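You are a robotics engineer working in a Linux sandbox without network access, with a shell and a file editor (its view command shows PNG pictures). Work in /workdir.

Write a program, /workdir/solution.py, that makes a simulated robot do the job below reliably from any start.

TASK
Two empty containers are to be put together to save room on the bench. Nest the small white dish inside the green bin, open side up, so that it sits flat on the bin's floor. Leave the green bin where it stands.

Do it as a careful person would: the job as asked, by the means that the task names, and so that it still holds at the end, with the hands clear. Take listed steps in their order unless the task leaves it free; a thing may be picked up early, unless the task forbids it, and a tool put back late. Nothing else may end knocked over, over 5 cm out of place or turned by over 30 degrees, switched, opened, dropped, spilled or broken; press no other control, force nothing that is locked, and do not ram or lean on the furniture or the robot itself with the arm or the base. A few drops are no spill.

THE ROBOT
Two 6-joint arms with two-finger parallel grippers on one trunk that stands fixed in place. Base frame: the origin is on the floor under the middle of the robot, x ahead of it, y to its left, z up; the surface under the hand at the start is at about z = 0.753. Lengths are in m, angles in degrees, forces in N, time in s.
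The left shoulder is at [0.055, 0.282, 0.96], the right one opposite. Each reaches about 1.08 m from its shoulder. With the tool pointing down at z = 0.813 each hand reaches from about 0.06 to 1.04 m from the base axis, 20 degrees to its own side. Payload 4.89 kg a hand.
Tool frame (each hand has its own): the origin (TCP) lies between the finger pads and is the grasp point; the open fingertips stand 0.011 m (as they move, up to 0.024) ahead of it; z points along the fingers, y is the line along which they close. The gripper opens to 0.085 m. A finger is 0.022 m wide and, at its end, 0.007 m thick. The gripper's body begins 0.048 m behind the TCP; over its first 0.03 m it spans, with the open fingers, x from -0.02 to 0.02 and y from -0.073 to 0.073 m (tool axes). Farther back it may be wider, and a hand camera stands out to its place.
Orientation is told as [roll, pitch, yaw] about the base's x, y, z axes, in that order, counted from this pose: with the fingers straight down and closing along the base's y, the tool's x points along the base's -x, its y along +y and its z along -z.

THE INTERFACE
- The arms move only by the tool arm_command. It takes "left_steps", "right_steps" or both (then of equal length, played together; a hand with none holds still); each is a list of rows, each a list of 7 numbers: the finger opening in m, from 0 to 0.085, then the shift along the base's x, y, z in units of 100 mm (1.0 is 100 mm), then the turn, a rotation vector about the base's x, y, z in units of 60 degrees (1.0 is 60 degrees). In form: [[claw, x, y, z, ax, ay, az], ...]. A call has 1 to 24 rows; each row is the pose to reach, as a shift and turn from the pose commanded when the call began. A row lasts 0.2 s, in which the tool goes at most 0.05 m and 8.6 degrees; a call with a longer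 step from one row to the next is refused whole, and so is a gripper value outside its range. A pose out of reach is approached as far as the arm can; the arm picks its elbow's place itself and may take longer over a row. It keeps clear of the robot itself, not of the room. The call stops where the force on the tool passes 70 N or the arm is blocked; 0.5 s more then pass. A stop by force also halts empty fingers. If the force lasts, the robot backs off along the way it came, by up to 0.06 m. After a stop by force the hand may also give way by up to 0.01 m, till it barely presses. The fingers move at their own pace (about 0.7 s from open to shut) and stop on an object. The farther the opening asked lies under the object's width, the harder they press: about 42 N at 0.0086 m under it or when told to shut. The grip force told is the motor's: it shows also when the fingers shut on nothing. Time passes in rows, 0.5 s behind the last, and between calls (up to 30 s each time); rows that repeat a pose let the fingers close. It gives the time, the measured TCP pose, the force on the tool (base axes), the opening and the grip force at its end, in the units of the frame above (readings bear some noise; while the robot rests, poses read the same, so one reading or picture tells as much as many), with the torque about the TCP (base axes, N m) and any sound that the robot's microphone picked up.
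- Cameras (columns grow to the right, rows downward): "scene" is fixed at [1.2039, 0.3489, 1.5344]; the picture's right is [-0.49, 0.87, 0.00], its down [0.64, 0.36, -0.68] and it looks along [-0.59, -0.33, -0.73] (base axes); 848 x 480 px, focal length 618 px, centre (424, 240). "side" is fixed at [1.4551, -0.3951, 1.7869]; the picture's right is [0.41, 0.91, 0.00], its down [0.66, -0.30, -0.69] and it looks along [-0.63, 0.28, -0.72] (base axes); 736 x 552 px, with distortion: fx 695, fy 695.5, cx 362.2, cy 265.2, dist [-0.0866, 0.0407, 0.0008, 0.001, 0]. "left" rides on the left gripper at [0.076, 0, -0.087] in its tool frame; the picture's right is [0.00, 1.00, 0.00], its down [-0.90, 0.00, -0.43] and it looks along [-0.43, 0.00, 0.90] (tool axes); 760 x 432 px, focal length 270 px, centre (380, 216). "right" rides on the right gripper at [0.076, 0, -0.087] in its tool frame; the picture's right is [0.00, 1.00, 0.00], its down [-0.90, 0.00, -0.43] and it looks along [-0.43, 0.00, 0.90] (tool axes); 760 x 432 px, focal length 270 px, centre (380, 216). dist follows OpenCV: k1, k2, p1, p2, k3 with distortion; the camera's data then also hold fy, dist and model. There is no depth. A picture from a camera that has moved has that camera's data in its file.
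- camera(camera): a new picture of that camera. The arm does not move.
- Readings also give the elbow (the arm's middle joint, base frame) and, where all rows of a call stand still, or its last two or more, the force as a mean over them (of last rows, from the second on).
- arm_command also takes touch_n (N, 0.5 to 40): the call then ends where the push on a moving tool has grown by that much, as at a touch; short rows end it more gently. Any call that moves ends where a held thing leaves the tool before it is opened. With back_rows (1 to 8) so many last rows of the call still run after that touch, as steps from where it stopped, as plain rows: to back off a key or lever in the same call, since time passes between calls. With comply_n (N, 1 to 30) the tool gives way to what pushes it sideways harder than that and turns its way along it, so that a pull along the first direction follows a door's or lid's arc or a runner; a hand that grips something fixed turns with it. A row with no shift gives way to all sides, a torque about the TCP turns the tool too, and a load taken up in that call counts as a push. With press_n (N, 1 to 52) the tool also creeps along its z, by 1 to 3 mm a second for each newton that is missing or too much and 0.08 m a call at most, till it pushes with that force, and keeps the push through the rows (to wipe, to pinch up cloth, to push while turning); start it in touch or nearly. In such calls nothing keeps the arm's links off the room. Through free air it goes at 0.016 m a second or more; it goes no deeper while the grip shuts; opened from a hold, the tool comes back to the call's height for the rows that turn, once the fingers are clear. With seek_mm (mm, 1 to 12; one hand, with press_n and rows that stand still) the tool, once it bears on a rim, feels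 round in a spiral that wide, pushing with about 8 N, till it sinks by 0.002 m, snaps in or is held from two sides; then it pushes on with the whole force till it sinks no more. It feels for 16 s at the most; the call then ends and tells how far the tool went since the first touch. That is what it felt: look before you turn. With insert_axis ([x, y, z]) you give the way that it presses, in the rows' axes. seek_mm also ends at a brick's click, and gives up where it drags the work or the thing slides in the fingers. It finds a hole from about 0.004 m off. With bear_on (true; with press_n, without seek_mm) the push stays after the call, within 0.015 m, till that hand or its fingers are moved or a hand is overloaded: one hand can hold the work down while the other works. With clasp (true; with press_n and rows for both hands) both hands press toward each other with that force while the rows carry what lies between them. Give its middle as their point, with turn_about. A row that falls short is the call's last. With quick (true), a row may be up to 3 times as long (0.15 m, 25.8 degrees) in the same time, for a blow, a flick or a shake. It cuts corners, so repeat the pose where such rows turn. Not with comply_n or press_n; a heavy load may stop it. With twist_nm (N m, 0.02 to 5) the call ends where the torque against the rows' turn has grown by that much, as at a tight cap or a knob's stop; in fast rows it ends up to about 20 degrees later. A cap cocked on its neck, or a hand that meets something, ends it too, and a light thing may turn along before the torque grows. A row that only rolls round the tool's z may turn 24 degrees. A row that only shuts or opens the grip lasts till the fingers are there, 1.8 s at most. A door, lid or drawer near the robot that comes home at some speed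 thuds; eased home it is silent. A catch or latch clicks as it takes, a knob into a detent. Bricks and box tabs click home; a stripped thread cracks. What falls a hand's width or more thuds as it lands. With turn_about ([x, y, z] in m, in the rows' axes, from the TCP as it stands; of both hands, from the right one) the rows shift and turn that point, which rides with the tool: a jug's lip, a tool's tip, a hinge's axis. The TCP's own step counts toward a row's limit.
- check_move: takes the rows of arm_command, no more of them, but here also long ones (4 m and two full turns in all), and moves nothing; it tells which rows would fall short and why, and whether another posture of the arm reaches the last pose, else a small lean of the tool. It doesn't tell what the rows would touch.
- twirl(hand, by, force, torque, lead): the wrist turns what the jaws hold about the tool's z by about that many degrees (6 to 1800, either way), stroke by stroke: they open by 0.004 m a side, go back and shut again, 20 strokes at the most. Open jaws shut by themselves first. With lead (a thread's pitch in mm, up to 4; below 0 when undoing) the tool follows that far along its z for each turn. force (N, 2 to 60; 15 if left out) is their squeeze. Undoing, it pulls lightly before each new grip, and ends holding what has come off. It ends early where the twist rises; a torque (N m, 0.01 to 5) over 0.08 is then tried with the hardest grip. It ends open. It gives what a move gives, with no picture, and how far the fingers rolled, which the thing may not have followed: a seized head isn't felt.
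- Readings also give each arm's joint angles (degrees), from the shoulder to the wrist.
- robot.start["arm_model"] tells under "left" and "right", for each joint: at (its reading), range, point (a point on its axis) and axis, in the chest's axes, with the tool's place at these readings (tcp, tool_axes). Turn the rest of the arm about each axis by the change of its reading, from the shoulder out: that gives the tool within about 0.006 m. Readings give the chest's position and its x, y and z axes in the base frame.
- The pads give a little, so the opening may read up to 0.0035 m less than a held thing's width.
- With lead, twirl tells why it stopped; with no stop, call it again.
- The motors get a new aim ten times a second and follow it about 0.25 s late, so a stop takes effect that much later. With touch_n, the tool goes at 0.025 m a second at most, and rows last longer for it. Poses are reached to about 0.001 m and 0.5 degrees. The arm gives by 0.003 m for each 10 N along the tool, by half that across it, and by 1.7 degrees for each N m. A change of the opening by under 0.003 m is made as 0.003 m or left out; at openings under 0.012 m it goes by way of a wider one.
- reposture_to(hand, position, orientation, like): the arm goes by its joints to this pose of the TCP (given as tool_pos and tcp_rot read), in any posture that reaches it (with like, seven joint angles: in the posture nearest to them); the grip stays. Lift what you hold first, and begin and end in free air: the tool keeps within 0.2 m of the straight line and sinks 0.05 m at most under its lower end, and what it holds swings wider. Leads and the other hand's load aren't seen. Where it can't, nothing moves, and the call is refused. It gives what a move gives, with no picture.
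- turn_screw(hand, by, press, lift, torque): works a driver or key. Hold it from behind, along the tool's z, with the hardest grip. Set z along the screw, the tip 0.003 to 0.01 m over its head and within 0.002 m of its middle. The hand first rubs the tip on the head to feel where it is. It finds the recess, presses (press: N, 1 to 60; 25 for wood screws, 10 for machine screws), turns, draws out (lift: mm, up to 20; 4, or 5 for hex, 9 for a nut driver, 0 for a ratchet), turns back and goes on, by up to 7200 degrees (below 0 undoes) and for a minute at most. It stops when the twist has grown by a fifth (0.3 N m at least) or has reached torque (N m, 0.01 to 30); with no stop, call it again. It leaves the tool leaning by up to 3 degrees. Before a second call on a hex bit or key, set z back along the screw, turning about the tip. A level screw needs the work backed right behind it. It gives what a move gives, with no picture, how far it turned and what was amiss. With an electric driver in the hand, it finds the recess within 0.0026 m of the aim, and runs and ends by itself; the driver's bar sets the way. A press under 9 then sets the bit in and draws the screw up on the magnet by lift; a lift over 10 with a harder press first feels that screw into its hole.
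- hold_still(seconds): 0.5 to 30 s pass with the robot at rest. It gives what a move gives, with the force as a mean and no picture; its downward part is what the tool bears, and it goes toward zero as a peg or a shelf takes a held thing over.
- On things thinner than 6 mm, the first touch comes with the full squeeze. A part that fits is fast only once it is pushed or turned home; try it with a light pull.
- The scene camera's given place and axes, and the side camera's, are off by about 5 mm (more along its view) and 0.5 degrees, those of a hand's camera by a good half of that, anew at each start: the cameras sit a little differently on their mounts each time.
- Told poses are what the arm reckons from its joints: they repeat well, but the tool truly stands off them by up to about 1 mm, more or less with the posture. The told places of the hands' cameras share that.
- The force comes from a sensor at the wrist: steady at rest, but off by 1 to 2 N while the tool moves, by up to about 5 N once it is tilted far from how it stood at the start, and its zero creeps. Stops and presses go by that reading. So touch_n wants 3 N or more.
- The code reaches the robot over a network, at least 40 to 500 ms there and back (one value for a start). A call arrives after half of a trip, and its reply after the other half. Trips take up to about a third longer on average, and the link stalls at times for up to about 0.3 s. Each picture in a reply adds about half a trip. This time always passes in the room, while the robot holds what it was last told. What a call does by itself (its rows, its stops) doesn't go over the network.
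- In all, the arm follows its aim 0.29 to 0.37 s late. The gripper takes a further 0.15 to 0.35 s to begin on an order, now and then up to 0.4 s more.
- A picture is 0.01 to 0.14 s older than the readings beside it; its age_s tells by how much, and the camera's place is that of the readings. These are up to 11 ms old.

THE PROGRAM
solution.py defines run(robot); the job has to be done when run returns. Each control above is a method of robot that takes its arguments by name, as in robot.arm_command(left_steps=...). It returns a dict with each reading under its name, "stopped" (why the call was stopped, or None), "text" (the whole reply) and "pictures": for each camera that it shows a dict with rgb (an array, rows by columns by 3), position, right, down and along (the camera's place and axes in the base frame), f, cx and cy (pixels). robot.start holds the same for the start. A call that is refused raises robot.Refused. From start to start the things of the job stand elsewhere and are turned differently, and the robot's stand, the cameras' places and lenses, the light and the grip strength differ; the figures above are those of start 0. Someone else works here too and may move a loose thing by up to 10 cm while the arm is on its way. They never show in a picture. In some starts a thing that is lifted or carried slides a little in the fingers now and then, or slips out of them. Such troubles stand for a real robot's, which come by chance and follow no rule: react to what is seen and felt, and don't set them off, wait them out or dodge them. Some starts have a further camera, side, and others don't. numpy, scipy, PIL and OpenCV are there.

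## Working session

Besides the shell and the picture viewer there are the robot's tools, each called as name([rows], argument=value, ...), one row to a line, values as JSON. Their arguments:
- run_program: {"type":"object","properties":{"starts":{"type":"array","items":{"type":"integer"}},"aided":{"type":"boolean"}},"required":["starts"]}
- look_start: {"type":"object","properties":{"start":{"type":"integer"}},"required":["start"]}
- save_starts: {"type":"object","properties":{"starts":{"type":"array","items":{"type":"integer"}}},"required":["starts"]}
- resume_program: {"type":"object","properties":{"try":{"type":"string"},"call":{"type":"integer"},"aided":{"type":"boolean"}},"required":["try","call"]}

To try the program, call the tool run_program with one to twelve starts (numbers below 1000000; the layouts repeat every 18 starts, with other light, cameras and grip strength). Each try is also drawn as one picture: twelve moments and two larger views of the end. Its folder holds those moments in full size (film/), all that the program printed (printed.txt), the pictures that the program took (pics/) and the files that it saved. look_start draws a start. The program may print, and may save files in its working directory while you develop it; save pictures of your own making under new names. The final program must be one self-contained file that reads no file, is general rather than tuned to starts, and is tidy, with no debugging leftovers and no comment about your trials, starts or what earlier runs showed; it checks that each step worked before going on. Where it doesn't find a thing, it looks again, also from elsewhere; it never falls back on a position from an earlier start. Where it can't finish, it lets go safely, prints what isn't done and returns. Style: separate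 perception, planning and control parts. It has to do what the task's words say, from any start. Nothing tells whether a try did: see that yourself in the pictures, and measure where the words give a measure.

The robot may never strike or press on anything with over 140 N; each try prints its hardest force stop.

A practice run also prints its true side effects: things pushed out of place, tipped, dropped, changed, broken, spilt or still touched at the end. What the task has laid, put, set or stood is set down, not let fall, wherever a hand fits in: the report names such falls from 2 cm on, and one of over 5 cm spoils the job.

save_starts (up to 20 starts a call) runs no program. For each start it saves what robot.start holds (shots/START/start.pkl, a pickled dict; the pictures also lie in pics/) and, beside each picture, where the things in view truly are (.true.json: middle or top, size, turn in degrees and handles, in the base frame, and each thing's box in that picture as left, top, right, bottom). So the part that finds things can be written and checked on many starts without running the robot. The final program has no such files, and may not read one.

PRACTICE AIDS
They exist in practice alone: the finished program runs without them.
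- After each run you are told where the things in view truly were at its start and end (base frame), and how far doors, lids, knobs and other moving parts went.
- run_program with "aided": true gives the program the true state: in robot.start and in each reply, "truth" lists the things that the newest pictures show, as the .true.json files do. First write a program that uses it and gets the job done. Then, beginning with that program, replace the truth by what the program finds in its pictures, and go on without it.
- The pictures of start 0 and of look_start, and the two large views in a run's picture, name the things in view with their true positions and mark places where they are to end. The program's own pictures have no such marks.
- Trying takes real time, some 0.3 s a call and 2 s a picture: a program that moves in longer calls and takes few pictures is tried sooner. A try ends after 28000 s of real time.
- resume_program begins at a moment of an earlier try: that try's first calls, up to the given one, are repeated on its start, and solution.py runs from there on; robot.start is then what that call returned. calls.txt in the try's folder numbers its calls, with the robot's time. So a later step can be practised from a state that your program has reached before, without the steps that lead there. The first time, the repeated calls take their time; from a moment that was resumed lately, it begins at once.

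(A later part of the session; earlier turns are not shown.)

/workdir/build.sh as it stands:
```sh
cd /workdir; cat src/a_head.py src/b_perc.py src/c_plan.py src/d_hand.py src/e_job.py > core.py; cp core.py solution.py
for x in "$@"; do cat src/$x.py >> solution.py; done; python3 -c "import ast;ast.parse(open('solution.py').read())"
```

```bash
cd /workdir && cat src/d_hand.py src/e_job.py src/z_debug.py src/x_drop.py src/x_resume.py; cat sim.py tplan2.py show.sh
```

```text
# ------------------------------------------------------------------------------- control

ROWS_PER_CALL = 20
CARRY_STEP = 0.02
TOUCH_FORCE, GUARD_FORCE = 4.0, 12.0


class Hand:
    """Moves one arm along tool poses and keeps its latest readings."""

    def __init__(self, robot, side):
        self.robot, self.side = robot, side
        self.model = ArmModel(robot.start, side)
        self.reading = robot.start
        self.aim = self.pose
        self.aside = shifted(self.aim, [-0.03, np.sign(self.model.base[1]) * 0.15, 0])
        self.opening = OPEN
        self.camera_shift = np.zeros(3)
        self.calibrated = False

    @property
    def pose(self):
        rotation = Rotation.from_euler("xyz", self.reading[f"{self.side}_tcp_rot"], degrees=True)
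        return make_pose(self.reading[f"{self.side}_tool_pos"], rotation.as_matrix() @ TOOL_DOWN)

    def _play(self, poses, **options):
        """One call, one row a pose. Tells whether it ran to its end and got there."""
        rows = [[self.opening, *(pose[:3, 3] - self.aim[:3, 3]) / 0.1,
                 *Rotation.from_matrix(pose[:3, :3] @ self.aim[:3, :3].T).as_rotvec(degrees=True) / 60]
                for pose in poses]
        try:
            self.reading = self.robot.arm_command(**{f"{self.side}_steps": np.array(rows).tolist()}, **options)
        except self.robot.Refused:
            return False
        miss = np.linalg.norm(self.pose[:3, 3] - poses[-1][:3, 3])
        arrived = not self.reading["stopped"] and miss < 0.005 and angle_between(self.pose, poses[-1]) < 0.05
        self.aim = poses[-1] if arrived and "press_n" not in options else self.pose
        return arrived

    def follow(self, path, step=0.04, **options):
        """Go through the poses in rows no longer than the step: gently at both ends, and guarded from low down."""
        if lowest(self.aim, hand_points(self.opening)) < CARRY_Z - 0.005:
            options.setdefault("touch_n", GUARD_FORCE)
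        path = [self.aim, *path]
        places = np.array([pose[:3, 3] for pose in path])
        lengths = [max(np.linalg.norm(b[:3, 3] - a[:3, 3]) / step, angle_between(a, b) / np.radians(7.5), 1e-6)
                   for a, b in zip(path, path[1:])]
        marks = np.concatenate([[0], np.cumsum(lengths)])
        count = int(np.ceil(marks[-1])) + 2
        pace = np.minimum(np.minimum(np.arange(1, count + 1), np.arange(count, 0, -1)), 2.5)
        times = np.minimum(np.cumsum(pace) / pace.sum() * marks[-1], marks[-1])
        rotations = Slerp(marks, Rotation.from_matrix([pose[:3, :3] for pose in path]))(times).as_matrix()
        poses = [make_pose([np.interp(t, marks, axis) for axis in places.T], rotation)
                 for t, rotation in zip(times, rotations)]
        return all(self._play(poses[i:i + ROWS_PER_CALL], **options) for i in range(0, count, ROWS_PER_CALL))

    def go(self, pose, **options):
        return self.follow(free_path(self.model, self.aim, pose), **options)

    def feel_towards(self, pose, force=TOUCH_FORCE):
        """A slow straight move that ends where it meets that force. Tells whether it got there."""
        return self.follow([pose], step=0.004, touch_n=force)

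    def draw(self, shift):
        """Move level while pressing lightly down."""
        steps = int(np.linalg.norm(shift) / 0.005) + 1
        self._play([shifted(self.aim, shift * t) for t in np.linspace(0, 1, steps + 1)], press_n=5.0, insert_axis=[0, 0, -1])

    def rise_to(self, z, step=0.02):
        return self.aim[2, 3] >= z or self.follow([shifted(self.aim, UP * (z - self.aim[2, 3]))], step=step)

    def set_fingers(self, opening):
        self.opening = opening
        self._play([self.aim] * 5)

    def holds(self, width):
        return self.opening == SHUT and width / 2 < self.reading[f"{self.side}_finger_gap"] < width + 0.004

    def back_off(self, shift):
        """Withdraw along the shift till the fingers are over the bins."""
        rise = CARRY_Z + 0.01 - lowest(self.aim, hand_points(self.opening))
        if rise > 0:
            self.follow([shifted(self.aim, shift * rise / shift[2])], step=0.015)

    def park(self):
        self.back_off(UP)
        self.go(self.aside)

    def look(self):
        picture = self.robot.camera(camera=self.side)["pictures"][self.side]
        gap = min(max(self.reading[f"{self.side}_finger_gap"], SHUT), OPEN)
        view = View(picture, [transform(self.pose, part.reshape(-1, 3)) for part in finger_parts(gap)])
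        view.position += self.pose[:3, :3] @ self.camera_shift
        return view

    def look_from(self, pose):
        self.opening = OPEN if self.aim[2, 3] > LOOK_Z - 0.05 else self.opening
        self.go(pose)
        return self.look()

    def calibrate(self, views, tools, area):
        """Measure how the camera sits on its mount and correct the views by that."""
        shift = camera_shift(views, tools, area)
        if shift is not None:
            self.camera_shift, self.calibrated = shift, True
            for view, tool in zip(views, tools):
                view.position += tool[:3, :3] @ shift

MAX_ROUNDS = 24
SWITCH_COST = 0.3
LOOK_YAWS = np.radians([-65, 0, 65])
WHOLE_BENCH = (np.array([0.72, 0.0]), 0.45)
SWEEP = [(0.82, 0.0), (0.80, -0.2), (0.80, 0.2), (0.60, -0.1), (0.60, 0.15)]


class Job:
    """Look, plan, move the dish and look again, till it lies nested."""

    def __init__(self, robot):
        self.robot = robot
        self.hands = {side: Hand(robot, side) for side in ("right", "left")}
        self.hand = self.hands["right"]
        self.scene = Scene()
        self.switch_cost = 0.0
        self.regrips = 0

    def run(self):
        """Gives None when the job is done, else what is amiss."""
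        self.glance(self.robot.start["pictures"])
        if self.scene.dish is not None and self.scene.bin is not None:
            self.plan()
        for hand in self.hands.values():
            if hand is not self.hand:
                hand.park()
        trouble, misses = None, 0
        for _ in range(MAX_ROUNDS):
            trouble = self.survey(misses)
            if trouble:
                misses += 1
                if misses > len(SWEEP):
                    break
                continue
            misses = 0
            if self.scene.nested():
                return None
            looked_with = self.hand
            plan = self.plan()
            trouble = "the dish does not lie flat in the bin"
            if plan is None:
                return trouble + ", and there is no safe way to take it there"
            if self.hand is not looked_with:
                continue
            if isinstance(plan, Stroke):
                self.stroke(plan)
            elif self.pick(plan):
                self.place(plan)
            self.switch_cost = SWITCH_COST
        return trouble

    def plan(self):
        """Plan the next move and change hands if the other one does it better."""
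        costs = [(hand.model, 0 if hand is self.hand else self.switch_cost) for hand in self.hands.values()]
        plan = make_plan(costs, self.scene)
        if plan is not None and plan.arm.side != self.hand.side:
            self.hand.park()
            self.hand = self.hands[plan.arm.side]
        self.switch_cost += SWITCH_COST
        return plan

    def glance(self, pictures=None):
        """Rough places of the things, from the fixed cameras."""
        names = [name for name in ("scene", "side") if name in self.robot.start["pictures"]]
        pictures = pictures or {name: self.robot.camera(camera=name)["pictures"][name] for name in names}
        views = [View(pictures[name]) for name in names]
        for name, tub, colour, least in (("bin", BIN, "green", 0.6), ("red_bin", BIN, "red", 0.45), ("dish", DISH, "white", 0.7)):
            fit = max((find_level(view, tub, colour, BENCH_Z, WHOLE_BENCH) for view in views), key=lambda fit: fit.quality)
            if fit.quality > least:
                setattr(self.scene, name, flat_pose(fit.pose[0, 3], fit.pose[1, 3], yaw_of(fit.pose)))

    def survey(self, misses):
        """Find the bins and the dish with the hand camera. Gives what was not found, if anything."""
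        hand, scene = self.hand, self.scene
        if misses == 1:
            hand.park()
            self.glance()
        known = [pose[:2, 3] for pose in (scene.bin, scene.dish) if pose is not None]
        target = np.mean(known, axis=0) if known and misses < 2 else np.array(SWEEP[max(misses - 1, 0)])
        area = (target, 0.36)
        yaws = LOOK_YAWS if hand.model.spin(hand.aim) < 0 else LOOK_YAWS[::-1]
        views, tools = zip(*[(hand.look_from(look_pose(hand.model, target, yaw)), hand.pose) for yaw in yaws])
        views = list(views)
        if not hand.calibrated:
            hand.calibrate(views, tools, area)
        bin_pose = find_level_tub(views, BIN, "green", BENCH_Z, area, least=0.55)
        if bin_pose is None:
            return "the green bin was not found"
        scene.bin = bin_pose
        red_bin = find_level_tub(views, BIN, "red", BENCH_Z, area, least=0.45)
        scene.red_bin = scene.red_bin if red_bin is None else red_bin
        dish = find_lying_dish(views, scene, area)
        if dish is None:
            views += [hand.look_from(look_pose(hand.model, target + [0, side * 0.13], 0)) for side in (-1, 1)]
            dish = find_fallen_dish(views, scene, area)
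        if dish is None:
            return "the white dish was not found"
        scene.dish = dish
        scene.clutter = Clutter(views, scene, area)
        return None

    def dish_still_there(self, tolerance):
        """Look at the dish from close by. Takes up a small change of its place; False after a large one."""
        scene, view = self.scene, self.hand.look()
        if tilt_of(scene.dish) > LEVEL_TILT:
            return shows_dish(view, scene.dish, scene.bins)
        fit = fit_rim([view], DISH, "white", scene.dish, bins=scene.bins)
        shift = (fit.pose[:3, 3] - scene.dish[:3, 3]) * [1, 1, 0]
        yaw = yaw_of(np.linalg.inv(scene.dish) @ fit.pose)
        if fit.found < 0.3 or np.linalg.norm(shift) + 0.03 * abs(yaw) > tolerance:
            return False
        if fit.good:
            scene.dish = shifted(scene.dish, shift) @ flat_pose(0, 0, yaw, 0)
        return fit.good or shows_dish(view, scene.dish, scene.bins)

    def pick(self, plan):
        """Take hold of the dish, looking at each stage since it may be moved meanwhile."""
        hand, scene, grasp = self.hand, self.scene, plan.grasp
        away = standoff(scene.dish, scene.dish @ grasp.tool, grasp.opening)
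        hand.opening = grasp.opening
        guard = {"touch_n": GUARD_FORCE} if pitch_of(scene.dish @ grasp.tool) > np.radians(40) else {}
        there = hand.go(shifted(scene.dish @ grasp.tool, away), **guard)
        for share, tolerance in ((0.4, 0.009), (0.0, 0.006)):
            there = (there and self.dish_still_there(tolerance)
                     and hand.feel_towards(shifted(scene.dish @ grasp.tool, share * away)))
        if there and self.dish_still_there(0.005):
            hand.set_fingers(SHUT)
            if hand.holds(grasp.width):
                return True
            hand.set_fingers(grasp.opening)
        scene.failed += (scene.dish @ grasp.tool,)
        hand.back_off(away)
        return False

    def stroke(self, plan):
        """Tip or push the dish with the shut fingers; the next look tells what came of it."""
        hand = self.hand
        hand.opening = SHUT
        clear_z = max(CARRY_Z, transform(self.scene.dish, DISH_SHELL)[:, 2].max() + 0.015)
        above = shifted(plan.tool, UP * (clear_z - lowest(plan.tool, hand_points(SHUT))))
        if hand.go(above) and self.dish_still_there(0.009):
            if not plan.pressing:
                if hand.feel_towards(plan.tool):
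                    hand.feel_towards(shifted(plan.tool, plan.shift), GUARD_FORCE)
            elif not hand.feel_towards(shifted(plan.tool, -UP * 0.008)):
                hand.draw(plan.shift)
        hand.back_off(UP)

    def hold_now(self, view, grasp):
        """The hold on the dish as the picture shows it: it can slide and turn between the pads."""
        if grasp.lean > np.radians(45):
            return grasp
        closing = np.abs(grasp.tool[:3, 1])
        play = np.concatenate([0.01 - 0.009 * closing, 0.01 + 0.2 * closing])
        guess = self.hand.pose @ np.linalg.inv(grasp.tool)
        fit = fit_rim([view], DISH, "white", guess, play, (0.010, 0.005, 0.003, 0.002), self.scene.bins)
        if fit.found < 0.65 or fit.seen < 0.3:
            return grasp
        return replace(grasp, tool=np.linalg.inv(fit.pose) @ self.hand.pose)

    def bin_now(self, view):
        """The green bin's pose as the picture shows it, or None."""
        fit = fit_rim([view], BIN, "green", self.scene.bin)
        if fit.found > 0.6 and fit.seen > 0.35:
            return flat_pose(fit.pose[0, 3], fit.pose[1, 3], yaw_of(fit.pose))
        return find_level_tub([view], BIN, "green", BENCH_Z, (self.scene.bin[:2, 3], 0.25), least=0.6)

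    def place(self, plan):
        """Carry the held dish to where the plan says and set it down; else put it back. Ends with an empty hand."""
        hand, scene, grasp = self.hand, self.scene, plan.grasp
        origin = hand.aim
        hand.rise_to(raised_to_carry(origin, grasp)[2, 3])
        if hand.holds(grasp.width):
            grasp = self.hold_now(hand.look(), grasp)
            if grasp.depth < 0.008 and tilt_of(scene.dish) < LEVEL_TILT and self.regrips < 2:
                self.regrips += 1
            elif self.deliver(plan, grasp):
                scene.detours += plan.spots is not None
                self.release(grasp)
                return
            elif hand.holds(grasp.width):
                scene.failed += (origin,)
        if hand.holds(grasp.width):
            hand.rise_to(raised_to_carry(hand.aim, grasp)[2, 3])
            hand.follow(carry_path(hand.model, grasp, hand.aim, origin)[0] or [raised_to_carry(origin, grasp)], CARRY_STEP)
        if hand.holds(grasp.width):
            self.lower(grasp)
        self.release(grasp)

    def release(self, grasp):
        """Open the fingers, withdraw, and note where to look for the dish next."""
        self.scene.dish = self.hand.aim @ np.linalg.inv(grasp.tool)
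        self.hand.set_fingers(grasp.release)
        self.hand.back_off(UP)

    def lower(self, grasp):
        """Go straight down till the held dish touches. Tells whether that was on the ground."""
        hand = self.hand
        ground = self.scene.ground(middle_of(hand.aim @ np.linalg.inv(grasp.tool)))
        hand.feel_towards(shifted(hand.aim, UP * (ground - 0.004 - lowest(hand.aim, grasp.load()))))
        return lowest(hand.pose, grasp.load()) < ground + grasp.sag

    def deliver(self, plan, grasp):
        """Tells whether the held dish came to rest where it should go."""
        hand, scene = self.hand, self.scene
        for _ in range(6):
            goal = plan.destination(grasp, scene, hand.aim)[0]
            path = None if goal is None else carry_path(hand.model, grasp, hand.aim, goal)[0]
            if path is None:
                return False
            arrived = hand.follow(path, CARRY_STEP)
            if not hand.holds(grasp.width):
                return False
            view = hand.look()
            held = self.hold_now(view, grasp)
            bin_pose = self.bin_now(view) if plan.spots is None else scene.bin
            if bin_pose is None:
                self.glance()
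            else:
                steady = distance_between(bin_pose, scene.bin, BIN) < 0.004 and same_hold(held, grasp, goal)
                scene.bin, grasp = bin_pose, held
                if arrived and steady:
                    landed = self.lower(grasp)
                    if not hand.holds(grasp.width):
                        return False
                    if landed:
                        return True
                    hand.rise_to(raised_to_carry(hand.aim, grasp)[2, 3])
        return False


def run(robot):
    trouble = Job(robot).run()
    print(f"Not done: {trouble}." if trouble else "Done: the white dish lies flat in the green bin, open side up.")

# ---- development only
import pickle,time as _t,traceback
_f=open('dbg.txt','w');LOG=[];KNOWN={}
def dbg(*a): print(*a,file=_f,flush=True)
def fmt(x):
    if isinstance(x,np.ndarray) and x.shape==(4,4): return f'[{x[0,3]:.4f} {x[1,3]:.4f} {x[2,3]:.4f} yaw {np.degrees(yaw_of(x)):.0f} tilt {np.degrees(tilt_of(x)):.0f}]'
    if isinstance(x,Carry): return f"Carry({x.arm.side} {'end' if abs(x.grasp.tool[0,1])>.5 else 'side'} w {x.grasp.width} lean {np.degrees(x.grasp.lean):.0f} cost {x.cost:.2f} {'to bin' if x.spots is None else 'to SPOT' if len(x.spots.tilts)>1 else 'to SPOT over'})"
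    if isinstance(x,Stroke): return f"Stroke({x.arm.side} {'press' if x.pressing else 'push'} shift {fmt(x.shift)} pitch {180-np.degrees(tilt_of(x.tool)):.0f} cost {x.cost:.2f})" 
    if isinstance(x,Grasp): return f'Grasp(lean {np.degrees(x.lean):.1f} depth {x.depth*1000:.1f} at {np.round(x.tool[:3,3]*1000,1)})'
    if isinstance(x,np.ndarray): return str(np.round(x,4))
    return str(x)
def tstr():
    d=KNOWN.get('screw dish');return f"TRUE {d['centre']} yaw {d['yaw']} tilt {d['tilt']}" if d else ''
def trace(owner,name,extra=None):
    fn=getattr(owner,name) if owner else globals()[name]
    def w(*a,**k):
        t=_t.process_time();r=fn(*a,**k);dbg(name,'->',fmt(r),extra(*a) if extra else '',f'({_t.process_time()-t:.1f}s)');return r
    setattr(owner,name,w) if owner else globals().__setitem__(name,w)
for n in('camera_shift','find_fallen_dish','make_plan'): trace(None,n)
def _sc(j,*a):
    LOG.append(dict(kind='scene',scene=(j.scene.dish,j.scene.bin,j.scene.red_bin),truth={k:dict(v) for k,v in KNOWN.items()}))
    return f"dish mid {fmt(middle_of(j.scene.dish)) if j.scene.dish is not None else None} {fmt(j.scene.dish)} bin {fmt(j.scene.bin)} red {fmt(j.scene.red_bin)} {tstr()}"
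for n in('survey','glance'): trace(Job,n,_sc)
for n in('pick','deliver','lower','hold_now','bin_now'): trace(Job,n)
trace(Job,'dish_still_there',lambda j,*a:fmt(j.scene.dish))
_play=Hand._play
def _p(s,poses,**o):
    r=_play(s,poses,**o)
    if not r: dbg('   stop',s.side,s.reading['t'],fmt(s.pose[:3,3]),'aim',fmt(poses[-1][:3,3]),'gap',s.reading[s.side+'_finger_gap'],s.reading[s.side+'_force'],(s.reading['stopped'] or 'SHORT '+s.reading['text'][-200:])[:110])
    return r
Hand._play=_p
_look=Hand.look
def _l(s):
    cam=s.robot.camera;got={}
    class R:
        Refused=s.robot.Refused
        def camera(_,**k): got['r']=cam(**k);return got['r']
    rb,s.robot=s.robot,R()
    try: v=_look(s)
    finally: s.robot=rb
    for t in got['r'].get('truth',[]):
        if 'bin' in t['name'] or 'dish' in t['name']: KNOWN.setdefault(t['name'],{}).update(t)
    p=dict(got['r']['pictures'][s.side])
    LOG.append(dict(kind='view',cam=s.side,pic=p,tool=s.pose,opening=s.reading[s.side+'_finger_gap'],shift=s.camera_shift,tag=traceback.extract_stack()[-2].name,truth={k:dict(v) for k,v in KNOWN.items()}))
    return v
Hand.look=_l
_run=run
def run(robot):
    try: _run(robot)
    finally: pickle.dump(LOG,open('log.pkl','wb'))

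# ---- test fixture: lets the dish go on the way, to practise the recovery
DROPS=[7];_rng=np.random.default_rng()
_follow=Hand.follow
def _fo(s,path,step=0.04,**o):
    if step==CARRY_STEP and len(path)>5 and s.opening==SHUT and DROPS[0]>0 and np.linalg.norm(path[-1][:3,3]-path[0][:3,3])>0.05 and JOB[0].level_pick:
        DROPS[0]-=1;rb=s.robot;u=_rng.uniform(0.1,0.62)
        class R:
            Refused=rb.Refused
            def arm_command(_,**k):
                rows=k[s.side+'_steps'];n=int(u*len(rows));dbg('FIXTURE DROP at',n,'of',len(rows))
                for r in rows[n:]: r[0]=0.012
                s.opening=0.012;s.robot=rb
                return rb.arm_command(**k)
        s.robot=R()
        _follow(s,path,step);return False
    return _follow(s,path,step,**o)
Hand.follow=_fo
JOB=[None];_jr=Job.run;_pk=Job.pick
def _pick(j,p):
    j.level_pick=tilt_of(j.scene.dish)<LEVEL_TILT and j.scene.dish[2,3]<BENCH_Z+.01
    return _pk(j,p)
Job.pick=_pick
MAX_ROUNDS=30
def _jrun(j):
    JOB[0]=j;r=_jr(j)
    while r is None and DROPS[0]>0:
        dbg('FIXTURE takes it out again')
        sc=j.scene;arms=[(j.hand.model,0)];picks=possible_picks(arms,wall_pinches(),sc)
        sp=free_spots([j.hand.model],sc,400);sp.costs=sp.costs*0+_rng.uniform(0,3,len(sp.costs))+5*(sp.rests[:,1,3]<sc.bin[1,3]+.1)
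        p=best_carry(picks,sc,sp)
        if not p: dbg('FIXTURE no way out');break
        d,DROPS[0]=DROPS[0],0
        if j.pick(p): j.place(p)
        DROPS[0]=d;g=j.glance;j.glance=lambda *a:None;r=_jr(j);j.glance=g
    return r
Job.run=_jrun

# ---- test fixture: goes home first, so that a resumed run begins like a fresh one
_run2=run
def run(robot):
    for side,p in (('left',[0.548,0.267,1.09]),('right',[0.586,-0.255,1.04])):
        h=Hand(robot,side);h.aside=make_pose(p,TOOL_DOWN);h.park();last=h.reading
    class R:
        Refused=robot.Refused;arm_command=staticmethod(robot.arm_command);camera=staticmethod(robot.camera)
        start={**robot.start,**last,'pictures':robot.camera(camera='scene')['pictures']}
    _run2(R)
import os
_jrun3=Job.run
def _seed(j):
    import sys;sys.modules['core']=type(sys)('core');sys.modules['core'].Clutter=Clutter
    j.glance(j.robot.start['pictures']);sc=pickle.load(open('/workdir/scenes.pkl','rb'))[LAYOUT]
    j.scene.clutter=sc[2];j.scene.dish,j.scene.bin,j.scene.red_bin=sc[1];j.glance=lambda *a:None
    return _jrun3(j)
Job.run=_seed
from t10 import *
SC=pickle.load(open('scenes.pkl','rb'));kind=sys.argv[1];rng=np.random.default_rng(int(sys.argv[3]) if len(sys.argv)>3 else 0)
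def beside(S,R,gap,x):
    D=make_pose([x,0,0],R);P=transform(D,DISH_SHELL_FINE);D[2,3]-=P[:,2].min();P=transform(D,DISH_SHELL_FINE)
    D[1,3]=.055+gap-P[P[:,2]<.06,1].min()
    B=S.bin if S.bin[1,1]>0 else S.bin@flat_pose(0,0,np.pi,0)
    return B@D
def sample(S,D0):
    x=rng.uniform(-.07,.07);q=rng.integers(2)*np.pi/2
    if kind=='over': return beside(S,turn(UP*rng.uniform(0,np.pi))@TURNED_OVER[:3,:3],rng.uniform(0.001,.06),x)
    if kind=='lean': return beside(S,turn(UP*rng.normal()*.08)@turn([-np.radians(rng.uniform(35,75)),0,0])@turn(UP*q),0.0005,x)
    if kind=='stand': return beside(S,turn(UP*rng.normal()*.2)@turn([-np.pi/2,0,0])@turn(UP*q),rng.uniform(.002,.03),x)
    if kind=='stand2': return beside(S,turn(UP*rng.normal()*.2)@turn([np.pi/2,0,0])@turn(UP*q),rng.uniform(.002,.05),x)
    if kind=='leanover': return beside(S,turn(UP*rng.normal()*.08)@turn([np.radians(rng.uniform(105,145)),0,0])@turn(UP*q),0.0005,x)
    if kind=='moved':
        a=rng.uniform(0,2*np.pi);r=rng.uniform(.03,.1);return shifted(D0,[r*np.cos(a),r*np.sin(a),0])@flat_pose(0,0,rng.normal()*.2,0)
    if kind=='inover': return S.bin@flat_pose(rng.uniform(-.04,.04),rng.uniform(-.02,.02),rng.normal()*.3,.004)@TURNED_OVER
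res=[]
for it in range(int(sys.argv[2])):
    n=sorted(SC)[it%len(SC)];run,sc,cl=SC[n];S=Scene(*sc,cl);arms=arms_of(run)
    for _ in range(100):
        S.dish=sample(S,sc[0]);P=transform(S.dish,DISH_SHELL)
        if S.room(P)>0.0002 and (cl.room(P)>0.001 or kind=='moved' and P[:,0].max()<S.bin[0,3]+.16 and cl.room(P*[1,1,0]+UP*(BENCH_Z+.013))>0) and (kind=='inover' or not any(inside(b,middle_of(S.dish)) for b in S.bins)): break
    D0=S.dish;steps=[];ok=False
    for k in range(8):
        p=make_plan(arms,S);steps.append(desc(p,S))
        if p is None: break
        if isinstance(p,Stroke):
            if p.pressing:
                f=p.shift/np.linalg.norm(p.shift);P=transform(S.dish,DISH_SHELL);foot=P[np.argmin(P[:,2]-.01*P@f)];R=turn(np.cross(UP,f)*tilt_of(S.dish))
                S.dish=make_pose(foot,R)@make_pose(-foot)@S.dish;S.dish=flat_pose(*middle_of(S.dish)[:2],yaw_of(S.dish))
            else:
                P=transform(p.tool,hand_points(0));P=P[P[:,2]<P[:,2].min()+.012];F=transform(S.dish,DISH_SHELL_FINE)
                c=F[np.argmin(np.linalg.norm(F[:,:2]-P[:,:2].mean(0),axis=1))];S.dish=slide_of(S.dish,c,p.shift*.9)[-1]
        elif p.spots is None: ok=True;break
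        else:
            g=p.destination(p.grasp,S,S.dish@p.grasp.tool)[0];d=g@np.linalg.inv(p.grasp.tool)
            tl=tilt_of(d)
            if tl<2 and tl>1e-3:
                P=transform(d,DISH_SHELL);foot=P[np.argmin(P[:,2])];ax=np.cross(d[:3,2],UP);d=make_pose(foot,turn(ax/np.linalg.norm(ax)*tl))@make_pose(-foot)@d
            S.dish=d
    res.append((ok,len(steps)))
    if not ok or '-v' in sys.argv: print(n,np.round(middle_of(D0),3),'yaw',round(np.degrees(yaw_of(D0))),'tilt',round(np.degrees(tilt_of(D0))),'end' if abs(D0[2,0])>.3 else '',' | '.join(steps[:4]),flush=True)
print(kind,'ok',sum(r[0] for r in res),'of',len(res),'steps',np.bincount([r[1] for r in res if r[0]]))
from tplan import *
for i in range(18):
    s=pickle.load(open(f'shots/{i}/start.pkl','rb'));arms=[(ArmModel(s,k),0) for k in ('right','left')]
    sc=scene_of(i);t=time.time();p=make_plan(arms,sc);print(i,p and (p.arm.side,round(np.degrees(p.grasp.lean)),round(float(p.cost),2),round(p.grasp.depth,4)),f'{time.time()-t:.1f}s',end=' | ')
for r in "$@"; do echo == $r; grep -vE "^(glance|camera_shift|dish_still_there -> True|bin_now|pick -> True|find_fallen_dish -> \[)" $r/dbg.txt | sed -E 's/ bin \[.*TRUE/ TRUE/; s/survey -> None dish mid/survey/; s/stopped in row [0-9]+ \((left|right) hand\)://; s/; the commanded.*//; s/the force on the tool changed by as much as was asked/TOUCH/; s/\[0\.[0-9]+ -?0\.[0-9]+ 0\.[0-9]+ yaw/[yaw/' | cut -c1-200; done
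```

```bash
cd /workdir && (timeout 500 python tplan2.py > /tmp/tp2.txt 2>&1; timeout 400 python sim.py moved 48 1 > /tmp/s_moved.txt 2>&1) & cd /workdir && (timeout 250 python sim.py lean 16 1 > /tmp/s_lean.txt 2>&1; timeout 300 python sim.py stand 16 1 > /tmp/s_stand.txt 2>&1); wait; cat /tmp/tp2.txt; echo; cut -c1-250 /tmp/s_moved.txt /tmp/s_lean.txt /tmp/s_stand.txt
```

```text
0 ('left', 6, 0.16, np.float64(0.0135)) 1.0s | 1 ('right', 12, 0.3, np.float64(0.0135)) 0.7s | 2 ('right', 6, 0.23, np.float64(0.0135)) 0.7s | 3 ('right', 12, 0.48, np.float64(0.0135)) 1.1s | 4 ('left', 20, 0.81, np.float64(0.0135)) 1.4s | 5 ('left', 6, 0.21, np.float64(0.0135)) 1.9s | 6 ('right', 6, 0.32, np.float64(0.0135)) 1.5s | 7 ('left', 6, 0.13, np.float64(0.0135)) 1.5s | 8 ('right', 17, 0.59, np.float64(0.0135)) 1.4s | 9 ('right', 17, 0.51, np.float64(0.0135)) 1.8s | 10 ('left', 36, 2.6, np.float64(0.0135)) 1.1s | 11 ('left', 6, 0.24, np.float64(0.0135)) 1.1s | 12 ('right', 12, 0.26, np.float64(0.0135)) 1.4s | 13 ('right', 0, 0.01, np.float64(0.0135)) 1.4s | 14 ('right', 0, 0.12, np.float64(0.0135)) 1.8s | 15 ('right', 20, 1.78, np.float64(0.0135)) 2.1s | 16 ('right', 12, 1.82, np.float64(0.0135)) 2.0s | 17 ('right', 6, 0.09, np.float64(0.0135)) 1.6s | 
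moved ok 48 of 48 steps [ 0 47  1]
9 [ 0.963 -0.02   0.794] yaw 75 tilt 60 end NONE
lean ok 15 of 16 steps [ 0 14  1]
9 [ 0.965 -0.013  0.796] yaw 28 tilt 90 end NONE
stand ok 15 of 16 steps [0 9 6]
```

```bash
cd /workdir && (timeout 560 python sim.py over 16 1 > /tmp/s_over.txt 2>&1) & cd /workdir && (timeout 280 python sim.py stand2 16 1 > /tmp/s_stand2.txt 2>&1; timeout 280 python sim.py lean 16 2 -v > /tmp/s_lean.txt 2>&1); wait; cut -c1-250 /tmp/s_over.txt /tmp/s_stand2.txt /tmp/s_lean.txt
```

```text
over ok 16 of 16 steps [ 0  0  4 10  2]
5 [0.756 0.062 0.783] yaw -3 tilt 90  NONE
stand2 ok 15 of 16 steps [ 0  0 15]
0 [ 0.782 -0.028  0.779] yaw 7 tilt 39  Carry(left end w0.003 lean 6 pitch 33->6 tilt 0 bin cost 0.50)
1 [ 0.905 -0.066  0.78 ] yaw 6 tilt 43  Carry(right end w0.003 lean 28 pitch 15->28 tilt 0 bin cost 1.75)
2 [ 0.789 -0.07   0.794] yaw 87 tilt 57 end Carry(left side w0.003 lean 20 pitch 37->20 tilt 0 bin cost 2.32)
3 [ 0.851 -0.022  0.784] yaw -1 tilt 62  Carry(left end w0.003 lean 22 pitch 40->22 tilt 0 bin cost 2.50)
4 [ 0.756 -0.012  0.784] yaw -11 tilt 62  Carry(left end w0.003 lean 12 pitch 50->12 tilt 0 bin cost 0.99)
5 [0.783 0.047 0.791] yaw 86 tilt 49 end Carry(left side w0.003 lean 6 pitch 43->6 tilt 0 bin cost 1.29)
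6 [ 0.838 -0.058  0.791] yaw 87 tilt 48 end Carry(left side w0.003 lean 17 pitch 31->17 tilt 0 bin cost 1.99)
7 [0.857 0.029 0.795] yaw 99 tilt 63 end Carry(left side w0.003 lean 20 pitch 43->20 tilt 0 bin cost 2.06)
8 [ 0.859 -0.011  0.784] yaw 2 tilt 70  Carry(left end w0.003 lean 28 pitch 42->28 tilt 0 bin cost 2.81)
9 [ 0.971 -0.019  0.784] yaw -10 tilt 61  NONE
10 [0.886 0.023 0.796] yaw 94 tilt 69 end Carry(left side w0.003 lean 28 pitch 41->28 tilt 0 bin cost 2.59)
11 [ 0.792 -0.024  0.794] yaw 91 tilt 60 end Carry(left side w0.003 lean 17 pitch 43->17 tilt 0 bin cost 2.07)
12 [ 0.933 -0.016  0.781] yaw -14 tilt 49  Carry(left end w0.003 lean 6 pitch 43->6 tilt 0 [0.85 0.04] cost 1.17) | Carry(right end w0.003 lean 0 pitch 0->0 tilt 0 bin cost 0.02)
13 [ 0.854 -0.062  0.779] yaw 6 tilt 39  Carry(right end w0.003 lean 12 pitch 27->12 tilt 0 bin cost 0.26)
14 [ 0.818 -0.036  0.796] yaw 88 tilt 71 end Carry(left side w0.003 lean 28 pitch 43->28 tilt 0 bin cost 2.91)
17 [0.891 0.013 0.796] yaw 96 tilt 74 end Carry(left side w0.003 lean 36 pitch 38->36 tilt 0 bin cost 2.97)
lean ok 15 of 16 steps [ 0 14  1]
```

```bash
cd /workdir && sh build.sh z_debug && ls runs | tail -3
```

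```text
015_start9
016_start3
017_start3
```

run_program(starts=[28,33,34,19,20,24], aided=true)

```text
start 28: the program ran to its end; ended at 81 s after 29 calls; force stops 0; side effects: none; picture: runs/018_start28/film.png
truly, at the start (base frame, m): screw dish middle [0.971, 0.078, 0.762], turned -90.0 degrees; green tested bin top [0.9, -0.05, 0.755], turned 90.0 degrees; supply mains plug middle [0.605, -0.238, 0.819], turned 180.0 degrees; tester lid middle [0.639, 0.288, 0.834], turned to -0.0 degrees (shut 0.0, open 100.0); tester mains plug middle [0.705, -0.238, 0.819], turned 180.0 degrees; circuit board tester middle [0.638, 0.33, 0.796], turned 90.0 degrees; supply mains cord middle [0.562, 0.291, 0.761]; test button middle [0.648, 0.405, 0.807], slid to -0.0 (shut 0.0, open 0.004); tester power switch middle [0.649, 0.443, 0.808], turned to -12.0 degrees (shut -12.0, open 12.0); red reject bin middle [0.7, 0.105, 0.783], turned 91.0 degrees; tester mains cord middle [0.625, -0.027, 0.766]; circuit board middle [0.701, 0.105, 0.762], turned -177.0 degrees; circuit board middle [0.851, 0.396, 0.771], turned 96.0 degrees; ink pad middle [0.865, -0.192, 0.761], turned 90.0 degrees; silicone key strip middle [0.907, 0.261, 0.768], turned 179.0 degrees; silicone key strip middle [0.907, 0.217, 0.768], turned 177.0 degrees
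truly, at the end (base frame, m): screw dish middle [0.905, -0.05, 0.766], turned -90.0 degrees; green tested bin top [0.9, -0.05, 0.755], turned 90.0 degrees; green tested bin middle [0.9, -0.05, 0.783], turned 90.0 degrees; red reject bin middle [0.7, 0.105, 0.783], turned 91.0 degrees; circuit board middle [0.701, 0.105, 0.762], turned -177.0 degrees; supply mains plug middle [0.605, -0.238, 0.819], turned 180.0 degrees; tester mains cord middle [0.625, -0.027, 0.766]; ink pad middle [0.865, -0.192, 0.761], turned 90.0 degrees; tester mains plug middle [0.705, -0.238, 0.819], turned 180.0 degrees; silicone key strip middle [0.907, 0.217, 0.768], turned 177.0 degrees; inspection stamp middle [1.0, -0.185, 0.792], turned -180.0 degrees; silicone key strip middle [0.911, 0.239, 0.768], turned 177.0 degrees; key strip tray middle [0.91, 0.25, 0.771], turned 88.0 degrees; silicone key strip middle [0.907, 0.261, 0.768], turned 179.0 degrees; silicone key strip middle [0.913, 0.283, 0.768], turned 178.0 degrees; tester lid middle [0.639, 0.288, 0.834], turned to -0.0 degrees (shut 0.0, open 100.0)
truly, parts that move: tester lid turns from 0 (shut) to 100 (open) degrees: -0 at the start, -0 to -0 on the way, -0 at the end; test button slides from 0 (shut) to 4 (open) mm: -0 at the start, -0 to -0 on the way, -0 at the end; tester power switch turns from -12 (shut) to 12 (open) degrees: -12 at the start, -12 to -12 on the way, -12 at the end
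Done: the white dish lies flat in the green bin, open side up.

start 33: the program ran to its end; ended at 235 s after 80 calls; force stops 0; side effects: none; picture: runs/018_start33/film.png
truly, at the start (base frame, m): screw dish middle [0.922, 0.059, 0.762], turned -134.0 degrees; green tested bin top [0.891, -0.089, 0.755], turned 76.0 degrees; tester lid middle [0.639, 0.238, 0.834], turned to -0.0 degrees (shut 0.0, open 100.0); supply mains plug middle [0.605, -0.288, 0.819], turned 180.0 degrees; circuit board tester middle [0.638, 0.28, 0.796], turned 90.0 degrees; test button middle [0.648, 0.355, 0.807], slid to -0.0 (shut 0.0, open 0.004); tester mains plug middle [0.705, -0.288, 0.819], turned 180.0 degrees; tester power switch middle [0.649, 0.393, 0.808], turned to -12.0 degrees (shut -12.0, open 12.0); supply mains cord middle [0.562, 0.241, 0.761]; red reject bin middle [0.7, 0.055, 0.783], turned 91.0 degrees; circuit board middle [0.701, 0.055, 0.762], turned -177.0 degrees; circuit board middle [0.851, 0.346, 0.771], turned 96.0 degrees; tester mains cord middle [0.625, -0.077, 0.766]; silicone key strip middle [0.907, 0.211, 0.768], turned 179.0 degrees; silicone key strip middle [0.907, 0.167, 0.768], turned 177.0 degrees; silicone key strip middle [0.911, 0.189, 0.768], turned 177.0 degrees
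truly, at the end (base frame, m): screw dish middle [0.891, -0.089, 0.766], turned -104.0 degrees; green tested bin top [0.891, -0.089, 0.755], turned 76.0 degrees; green tested bin middle [0.891, -0.089, 0.783], turned 76.0 degrees; ink pad middle [0.865, -0.242, 0.761], turned 90.0 degrees; tester lid middle [0.639, 0.238, 0.834], turned to -0.0 degrees (shut 0.0, open 100.0); test button middle [0.648, 0.355, 0.807], slid to -0.0 (shut 0.0, open 0.004); inspection stamp middle [1.0, -0.235, 0.792], turned -180.0 degrees; tester power switch middle [0.649, 0.393, 0.808], turned to -12.0 degrees (shut -12.0, open 12.0); tester mains plug middle [0.705, -0.288, 0.819], turned 180.0 degrees; red reject bin middle [0.7, 0.055, 0.783], turned 91.0 degrees; circuit board tester middle [0.638, 0.28, 0.796], turned 90.0 degrees; circuit board middle [0.701, 0.055, 0.762], turned -177.0 degrees; tester mains cord middle [0.625, -0.077, 0.766]; silicone key strip middle [0.907, 0.167, 0.768], turned 177.0 degrees; supply mains cord middle [0.562, 0.241, 0.761]; silicone key strip middle [0.911, 0.189, 0.768], turned 177.0 degrees
truly, parts that move: tester lid turns from 0 (shut) to 100 (open) degrees: -0 at the start, -0 to -0 on the way, -0 at the end; test button slides from 0 (shut) to 4 (open) mm: -0 at the start, -0 to -0 on the way, -0 at the end; tester power switch turns from -12 (shut) to 12 (open) degrees: -12 at the start, -12 to -12 on the way, -12 at the end
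Done: the white dish lies flat in the green bin, open side up.

start 34: the program ran to its end; ended at 178 s after 68 calls; force stops 0; side effects: none; picture: runs/018_start34/film.png
truly, at the start (base frame, m): screw dish middle [0.834, 0.066, 0.762], turned 11.0 degrees; green tested bin top [0.931, -0.066, 0.755], turned 100.0 degrees; tester lid middle [0.589, 0.238, 0.834], turned to -0.0 degrees (shut 0.0, open 100.0); supply mains plug middle [0.555, -0.288, 0.819], turned 180.0 degrees; circuit board tester middle [0.588, 0.28, 0.796], turned 90.0 degrees; supply mains cord middle [0.512, 0.241, 0.761]; test button middle [0.598, 0.355, 0.807], slid to -0.0 (shut 0.0, open 0.004); tester mains plug middle [0.655, -0.288, 0.819], turned 180.0 degrees; tester power switch middle [0.599, 0.393, 0.808], turned to -12.0 degrees (shut -12.0, open 12.0); red reject bin middle [0.65, 0.055, 0.783], turned 91.0 degrees; tester mains cord middle [0.575, -0.077, 0.766]; circuit board middle [0.651, 0.055, 0.762], turned -177.0 degrees; circuit board middle [0.801, 0.346, 0.771], turned 96.0 degrees; silicone key strip middle [0.857, 0.211, 0.768], turned 179.0 degrees; silicone key strip middle [0.857, 0.167, 0.768], turned 177.0 degrees; silicone key strip middle [0.861, 0.189, 0.768], turned 177.0 degrees
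truly, at the end (base frame, m): screw dish middle [0.93, -0.063, 0.766], turned 100.0 degrees; green tested bin top [0.931, -0.066, 0.755], turned 100.0 degrees; green tested bin middle [0.931, -0.066, 0.783], turned 100.0 degrees; inspection stamp middle [0.95, -0.235, 0.792], turned -180.0 degrees; ink pad middle [0.815, -0.242, 0.761], turned 90.0 degrees; tester lid middle [0.589, 0.238, 0.834], turned to -0.0 degrees (shut 0.0, open 100.0); test button middle [0.598, 0.355, 0.807], slid to -0.0 (shut 0.0, open 0.004); tester power switch middle [0.599, 0.393, 0.808], turned to -12.0 degrees (shut -12.0, open 12.0); circuit board tester middle [0.588, 0.28, 0.796], turned 90.0 degrees; supply mains cord middle [0.512, 0.241, 0.761]; tester mains plug middle [0.655, -0.288, 0.819], turned 180.0 degrees; silicone key strip middle [0.857, 0.167, 0.768], turned 177.0 degrees; red reject bin middle [0.65, 0.055, 0.783], turned 91.0 degrees; circuit board middle [0.651, 0.055, 0.762], turned -177.0 degrees; silicone key strip middle [0.861, 0.189, 0.768], turned 177.0 degrees; tester mains cord middle [0.575, -0.077, 0.766]
truly, parts that move: tester lid turns from 0 (shut) to 100 (open) degrees: -0 at the start, -0 to -0 on the way, -0 at the end; test button slides from 0 (shut) to 4 (open) mm: -0 at the start, -0 to -0 on the way, -0 at the end; tester power switch turns from -12 (shut) to 12 (open) degrees: -12 at the start, -12 to -12 on the way, -12 at the end
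Done: the white dish lies flat in the green bin, open side up.

start 19: the program ran to its end; ended at 131 s after 47 calls; force stops 0; side effects: none; picture: runs/018_start19/film.png
truly, at the start (base frame, m): screw dish middle [0.923, -0.014, 0.762], turned -28.0 degrees; green tested bin top [0.893, -0.154, 0.755], turned -89.0 degrees; supply mains plug middle [0.605, -0.338, 0.819], turned -180.0 degrees; tester mains plug middle [0.705, -0.338, 0.819], turned -180.0 degrees; tester lid middle [0.639, 0.188, 0.834], turned to -0.0 degrees (shut 0.0, open 100.0); test button middle [0.648, 0.305, 0.807], slid to -0.0 (shut 0.0, open 0.004); circuit board tester middle [0.638, 0.23, 0.796], turned 90.0 degrees; supply mains cord middle [0.562, 0.191, 0.761]; tester power switch middle [0.648, 0.343, 0.808], turned to -12.0 degrees (shut -12.0, open 12.0); tester mains cord middle [0.625, -0.127, 0.766]; ink pad middle [0.865, -0.292, 0.761], turned 90.0 degrees; red reject bin middle [0.7, 0.005, 0.783], turned 91.0 degrees; green tested bin middle [0.893, -0.154, 0.783], turned -89.0 degrees; circuit board middle [0.701, 0.006, 0.762], turned -177.0 degrees
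truly, at the end (base frame, m): screw dish middle [0.914, -0.152, 0.766], turned 1.0 degrees; green tested bin top [0.893, -0.154, 0.755], turned -89.0 degrees; green tested bin middle [0.893, -0.154, 0.783], turned -89.0 degrees; ink pad middle [0.865, -0.292, 0.761], turned 90.0 degrees; inspection stamp middle [1.0, -0.285, 0.792], turned -180.0 degrees; tester mains plug middle [0.705, -0.338, 0.819], turned -180.0 degrees; red reject bin middle [0.7, 0.005, 0.783], turned 91.0 degrees; circuit board middle [0.701, 0.006, 0.762], turned -177.0 degrees; tester power switch middle [0.648, 0.343, 0.808], turned to -12.0 degrees (shut -12.0, open 12.0); test button middle [0.648, 0.305, 0.807], slid to -0.0 (shut 0.0, open 0.004); tester mains cord middle [0.625, -0.127, 0.766]; silicone key strip middle [0.907, 0.117, 0.768], turned 177.0 degrees; tester lid middle [0.639, 0.188, 0.834], turned to -0.0 degrees (shut 0.0, open 100.0); silicone key strip middle [0.911, 0.139, 0.768], turned 177.0 degrees; supply mains plug middle [0.605, -0.338, 0.819], turned -180.0 degrees; circuit board tester middle [0.638, 0.23, 0.796], turned 90.0 degrees
truly, parts that move: tester lid turns from 0 (shut) to 100 (open) degrees: -0 at the start, -0 to -0 on the way, -0 at the end; test button slides from 0 (shut) to 4 (open) mm: -0 at the start, -0 to -0 on the way, -0 at the end; tester power switch turns from -12 (shut) to 12 (open) degrees: -12 at the start, -12 to -12 on the way, -12 at the end
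Done: the white dish lies flat in the green bin, open side up.

start 20: the program ran to its end; ended at 73 s after 26 calls; force stops 0; side effects: none; picture: runs/018_start20/film.png
truly, at the start (base frame, m): screw dish middle [0.917, -0.018, 0.762], turned 155.0 degrees; green tested bin top [0.85, -0.15, 0.755], turned 90.0 degrees; tester lid middle [0.589, 0.188, 0.834], turned to -0.0 degrees (shut 0.0, open 100.0); supply mains plug middle [0.555, -0.338, 0.819], turned 180.0 degrees; tester mains plug middle [0.655, -0.338, 0.819], turned 180.0 degrees; circuit board tester middle [0.588, 0.23, 0.796], turned 90.0 degrees; test button middle [0.598, 0.305, 0.807], slid to -0.0 (shut 0.0, open 0.004); supply mains cord middle [0.512, 0.191, 0.761]; tester power switch middle [0.599, 0.343, 0.808], turned to -12.0 degrees (shut -12.0, open 12.0); tester mains cord middle [0.575, -0.127, 0.766]; red reject bin middle [0.65, 0.005, 0.783], turned 91.0 degrees; circuit board middle [0.651, 0.005, 0.762], turned -177.0 degrees; ink pad middle [0.815, -0.292, 0.761], turned 90.0 degrees
truly, at the end (base frame, m): screw dish middle [0.857, -0.151, 0.766], turned -160.0 degrees; green tested bin top [0.85, -0.15, 0.755], turned 90.0 degrees; green tested bin middle [0.85, -0.15, 0.783], turned 90.0 degrees; inspection stamp middle [0.95, -0.285, 0.792], turned -180.0 degrees; ink pad middle [0.815, -0.292, 0.761], turned 90.0 degrees; tester lid middle [0.589, 0.188, 0.834], turned to -0.0 degrees (shut 0.0, open 100.0); tester power switch middle [0.599, 0.343, 0.808], turned to -12.0 degrees (shut -12.0, open 12.0); test button middle [0.598, 0.305, 0.807], slid to -0.0 (shut 0.0, open 0.004); tester mains plug middle [0.655, -0.338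, 0.819], turned 180.0 degrees; red reject bin middle [0.65, 0.005, 0.783], turned 91.0 degrees; silicone key strip middle [0.857, 0.117, 0.768], turned 177.0 degrees; circuit board middle [0.651, 0.005, 0.762], turned -177.0 degrees; circuit board tester middle [0.588, 0.23, 0.796], turned 90.0 degrees; silicone key strip middle [0.861, 0.139, 0.768], turned 177.0 degrees; tester mains cord middle [0.575, -0.127, 0.766]; key strip tray middle [0.86, 0.15, 0.771], turned 88.0 degrees
truly, parts that move: tester lid turns from 0 (shut) to 100 (open) degrees: -0 at the start, -0 to -0 on the way, -0 at the end; test button slides from 0 (shut) to 4 (open) mm: -0 at the start, -0 to -0 on the way, -0 at the end; tester power switch turns from -12 (shut) to 12 (open) degrees: -12 at the start, -12 to -12 on the way, -12 at the end
Done: the white dish lies flat in the green bin, open side up.

start 24: the program ran to its end; ended at 73 s after 27 calls; force stops 0; side effects: none; picture: runs/018_start24/film.png
truly, at the start (base frame, m): screw dish middle [0.888, -0.02, 0.762], turned 108.0 degrees; green tested bin top [0.829, -0.148, 0.755], turned 85.0 degrees; tester lid middle [0.539, 0.188, 0.834], turned to -0.0 degrees (shut 0.0, open 100.0); supply mains plug middle [0.505, -0.338, 0.819], turned 180.0 degrees; tester mains plug middle [0.605, -0.338, 0.819], turned 180.0 degrees; test button middle [0.548, 0.305, 0.807], slid to -0.0 (shut 0.0, open 0.004); circuit board tester middle [0.538, 0.23, 0.796], turned 90.0 degrees; tester power switch middle [0.549, 0.343, 0.808], turned to -12.0 degrees (shut -12.0, open 12.0); supply mains cord middle [0.462, 0.191, 0.761]; red reject bin middle [0.6, 0.005, 0.783], turned 91.0 degrees;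 tester mains cord middle [0.525, -0.127, 0.766]; circuit board middle [0.601, 0.005, 0.762], turned -177.0 degrees; circuit board middle [0.751, 0.296, 0.771], turned 96.0 degrees; silicone key strip middle [0.807, 0.161, 0.768], turned 179.0 degrees; silicone key strip middle [0.813, 0.183, 0.768], turned 178.0 degrees; silicone key strip middle [0.811, 0.139, 0.768], turned 177.0 degrees
truly, at the end (base frame, m): screw dish middle [0.849, -0.147, 0.766], turned 175.0 degrees; green tested bin top [0.829, -0.148, 0.755], turned 85.0 degrees; green tested bin middle [0.829, -0.148, 0.783], turned 85.0 degrees; inspection stamp middle [0.9, -0.285, 0.792], turned -180.0 degrees; tester power switch middle [0.549, 0.343, 0.808], turned to -12.0 degrees (shut -12.0, open 12.0); test button middle [0.548, 0.305, 0.807], slid to -0.0 (shut 0.0, open 0.004); ink pad middle [0.765, -0.292, 0.761], turned 90.0 degrees; tester lid middle [0.539, 0.188, 0.834], turned to -0.0 degrees (shut 0.0, open 100.0); circuit board tester middle [0.538, 0.23, 0.796], turned 90.0 degrees; silicone key strip middle [0.807, 0.117, 0.768], turned 177.0 degrees; tester mains plug middle [0.605, -0.338, 0.819], turned 180.0 degrees; red reject bin middle [0.6, 0.005, 0.783], turned 91.0 degrees; supply mains cord middle [0.462, 0.191, 0.761]; silicone key strip middle [0.811, 0.139, 0.768], turned 177.0 degrees; circuit board middle [0.601, 0.005, 0.762], turned -177.0 degrees; broad dust brush middle [0.689, 0.49, 0.768], turned -88.0 degrees
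truly, parts that move: tester lid turns from 0 (shut) to 100 (open) degrees: -0 at the start, -0 to -0 on the way, -0 at the end; test button slides from 0 (shut) to 4 (open) mm: -0 at the start, -0 to -0 on the way, -0 at the end; tester power switch turns from -12 (shut) to 12 (open) degrees: -12 at the start, -12 to -12 on the way, -12 at the end
Done: the white dish lies flat in the green bin, open side up.
```

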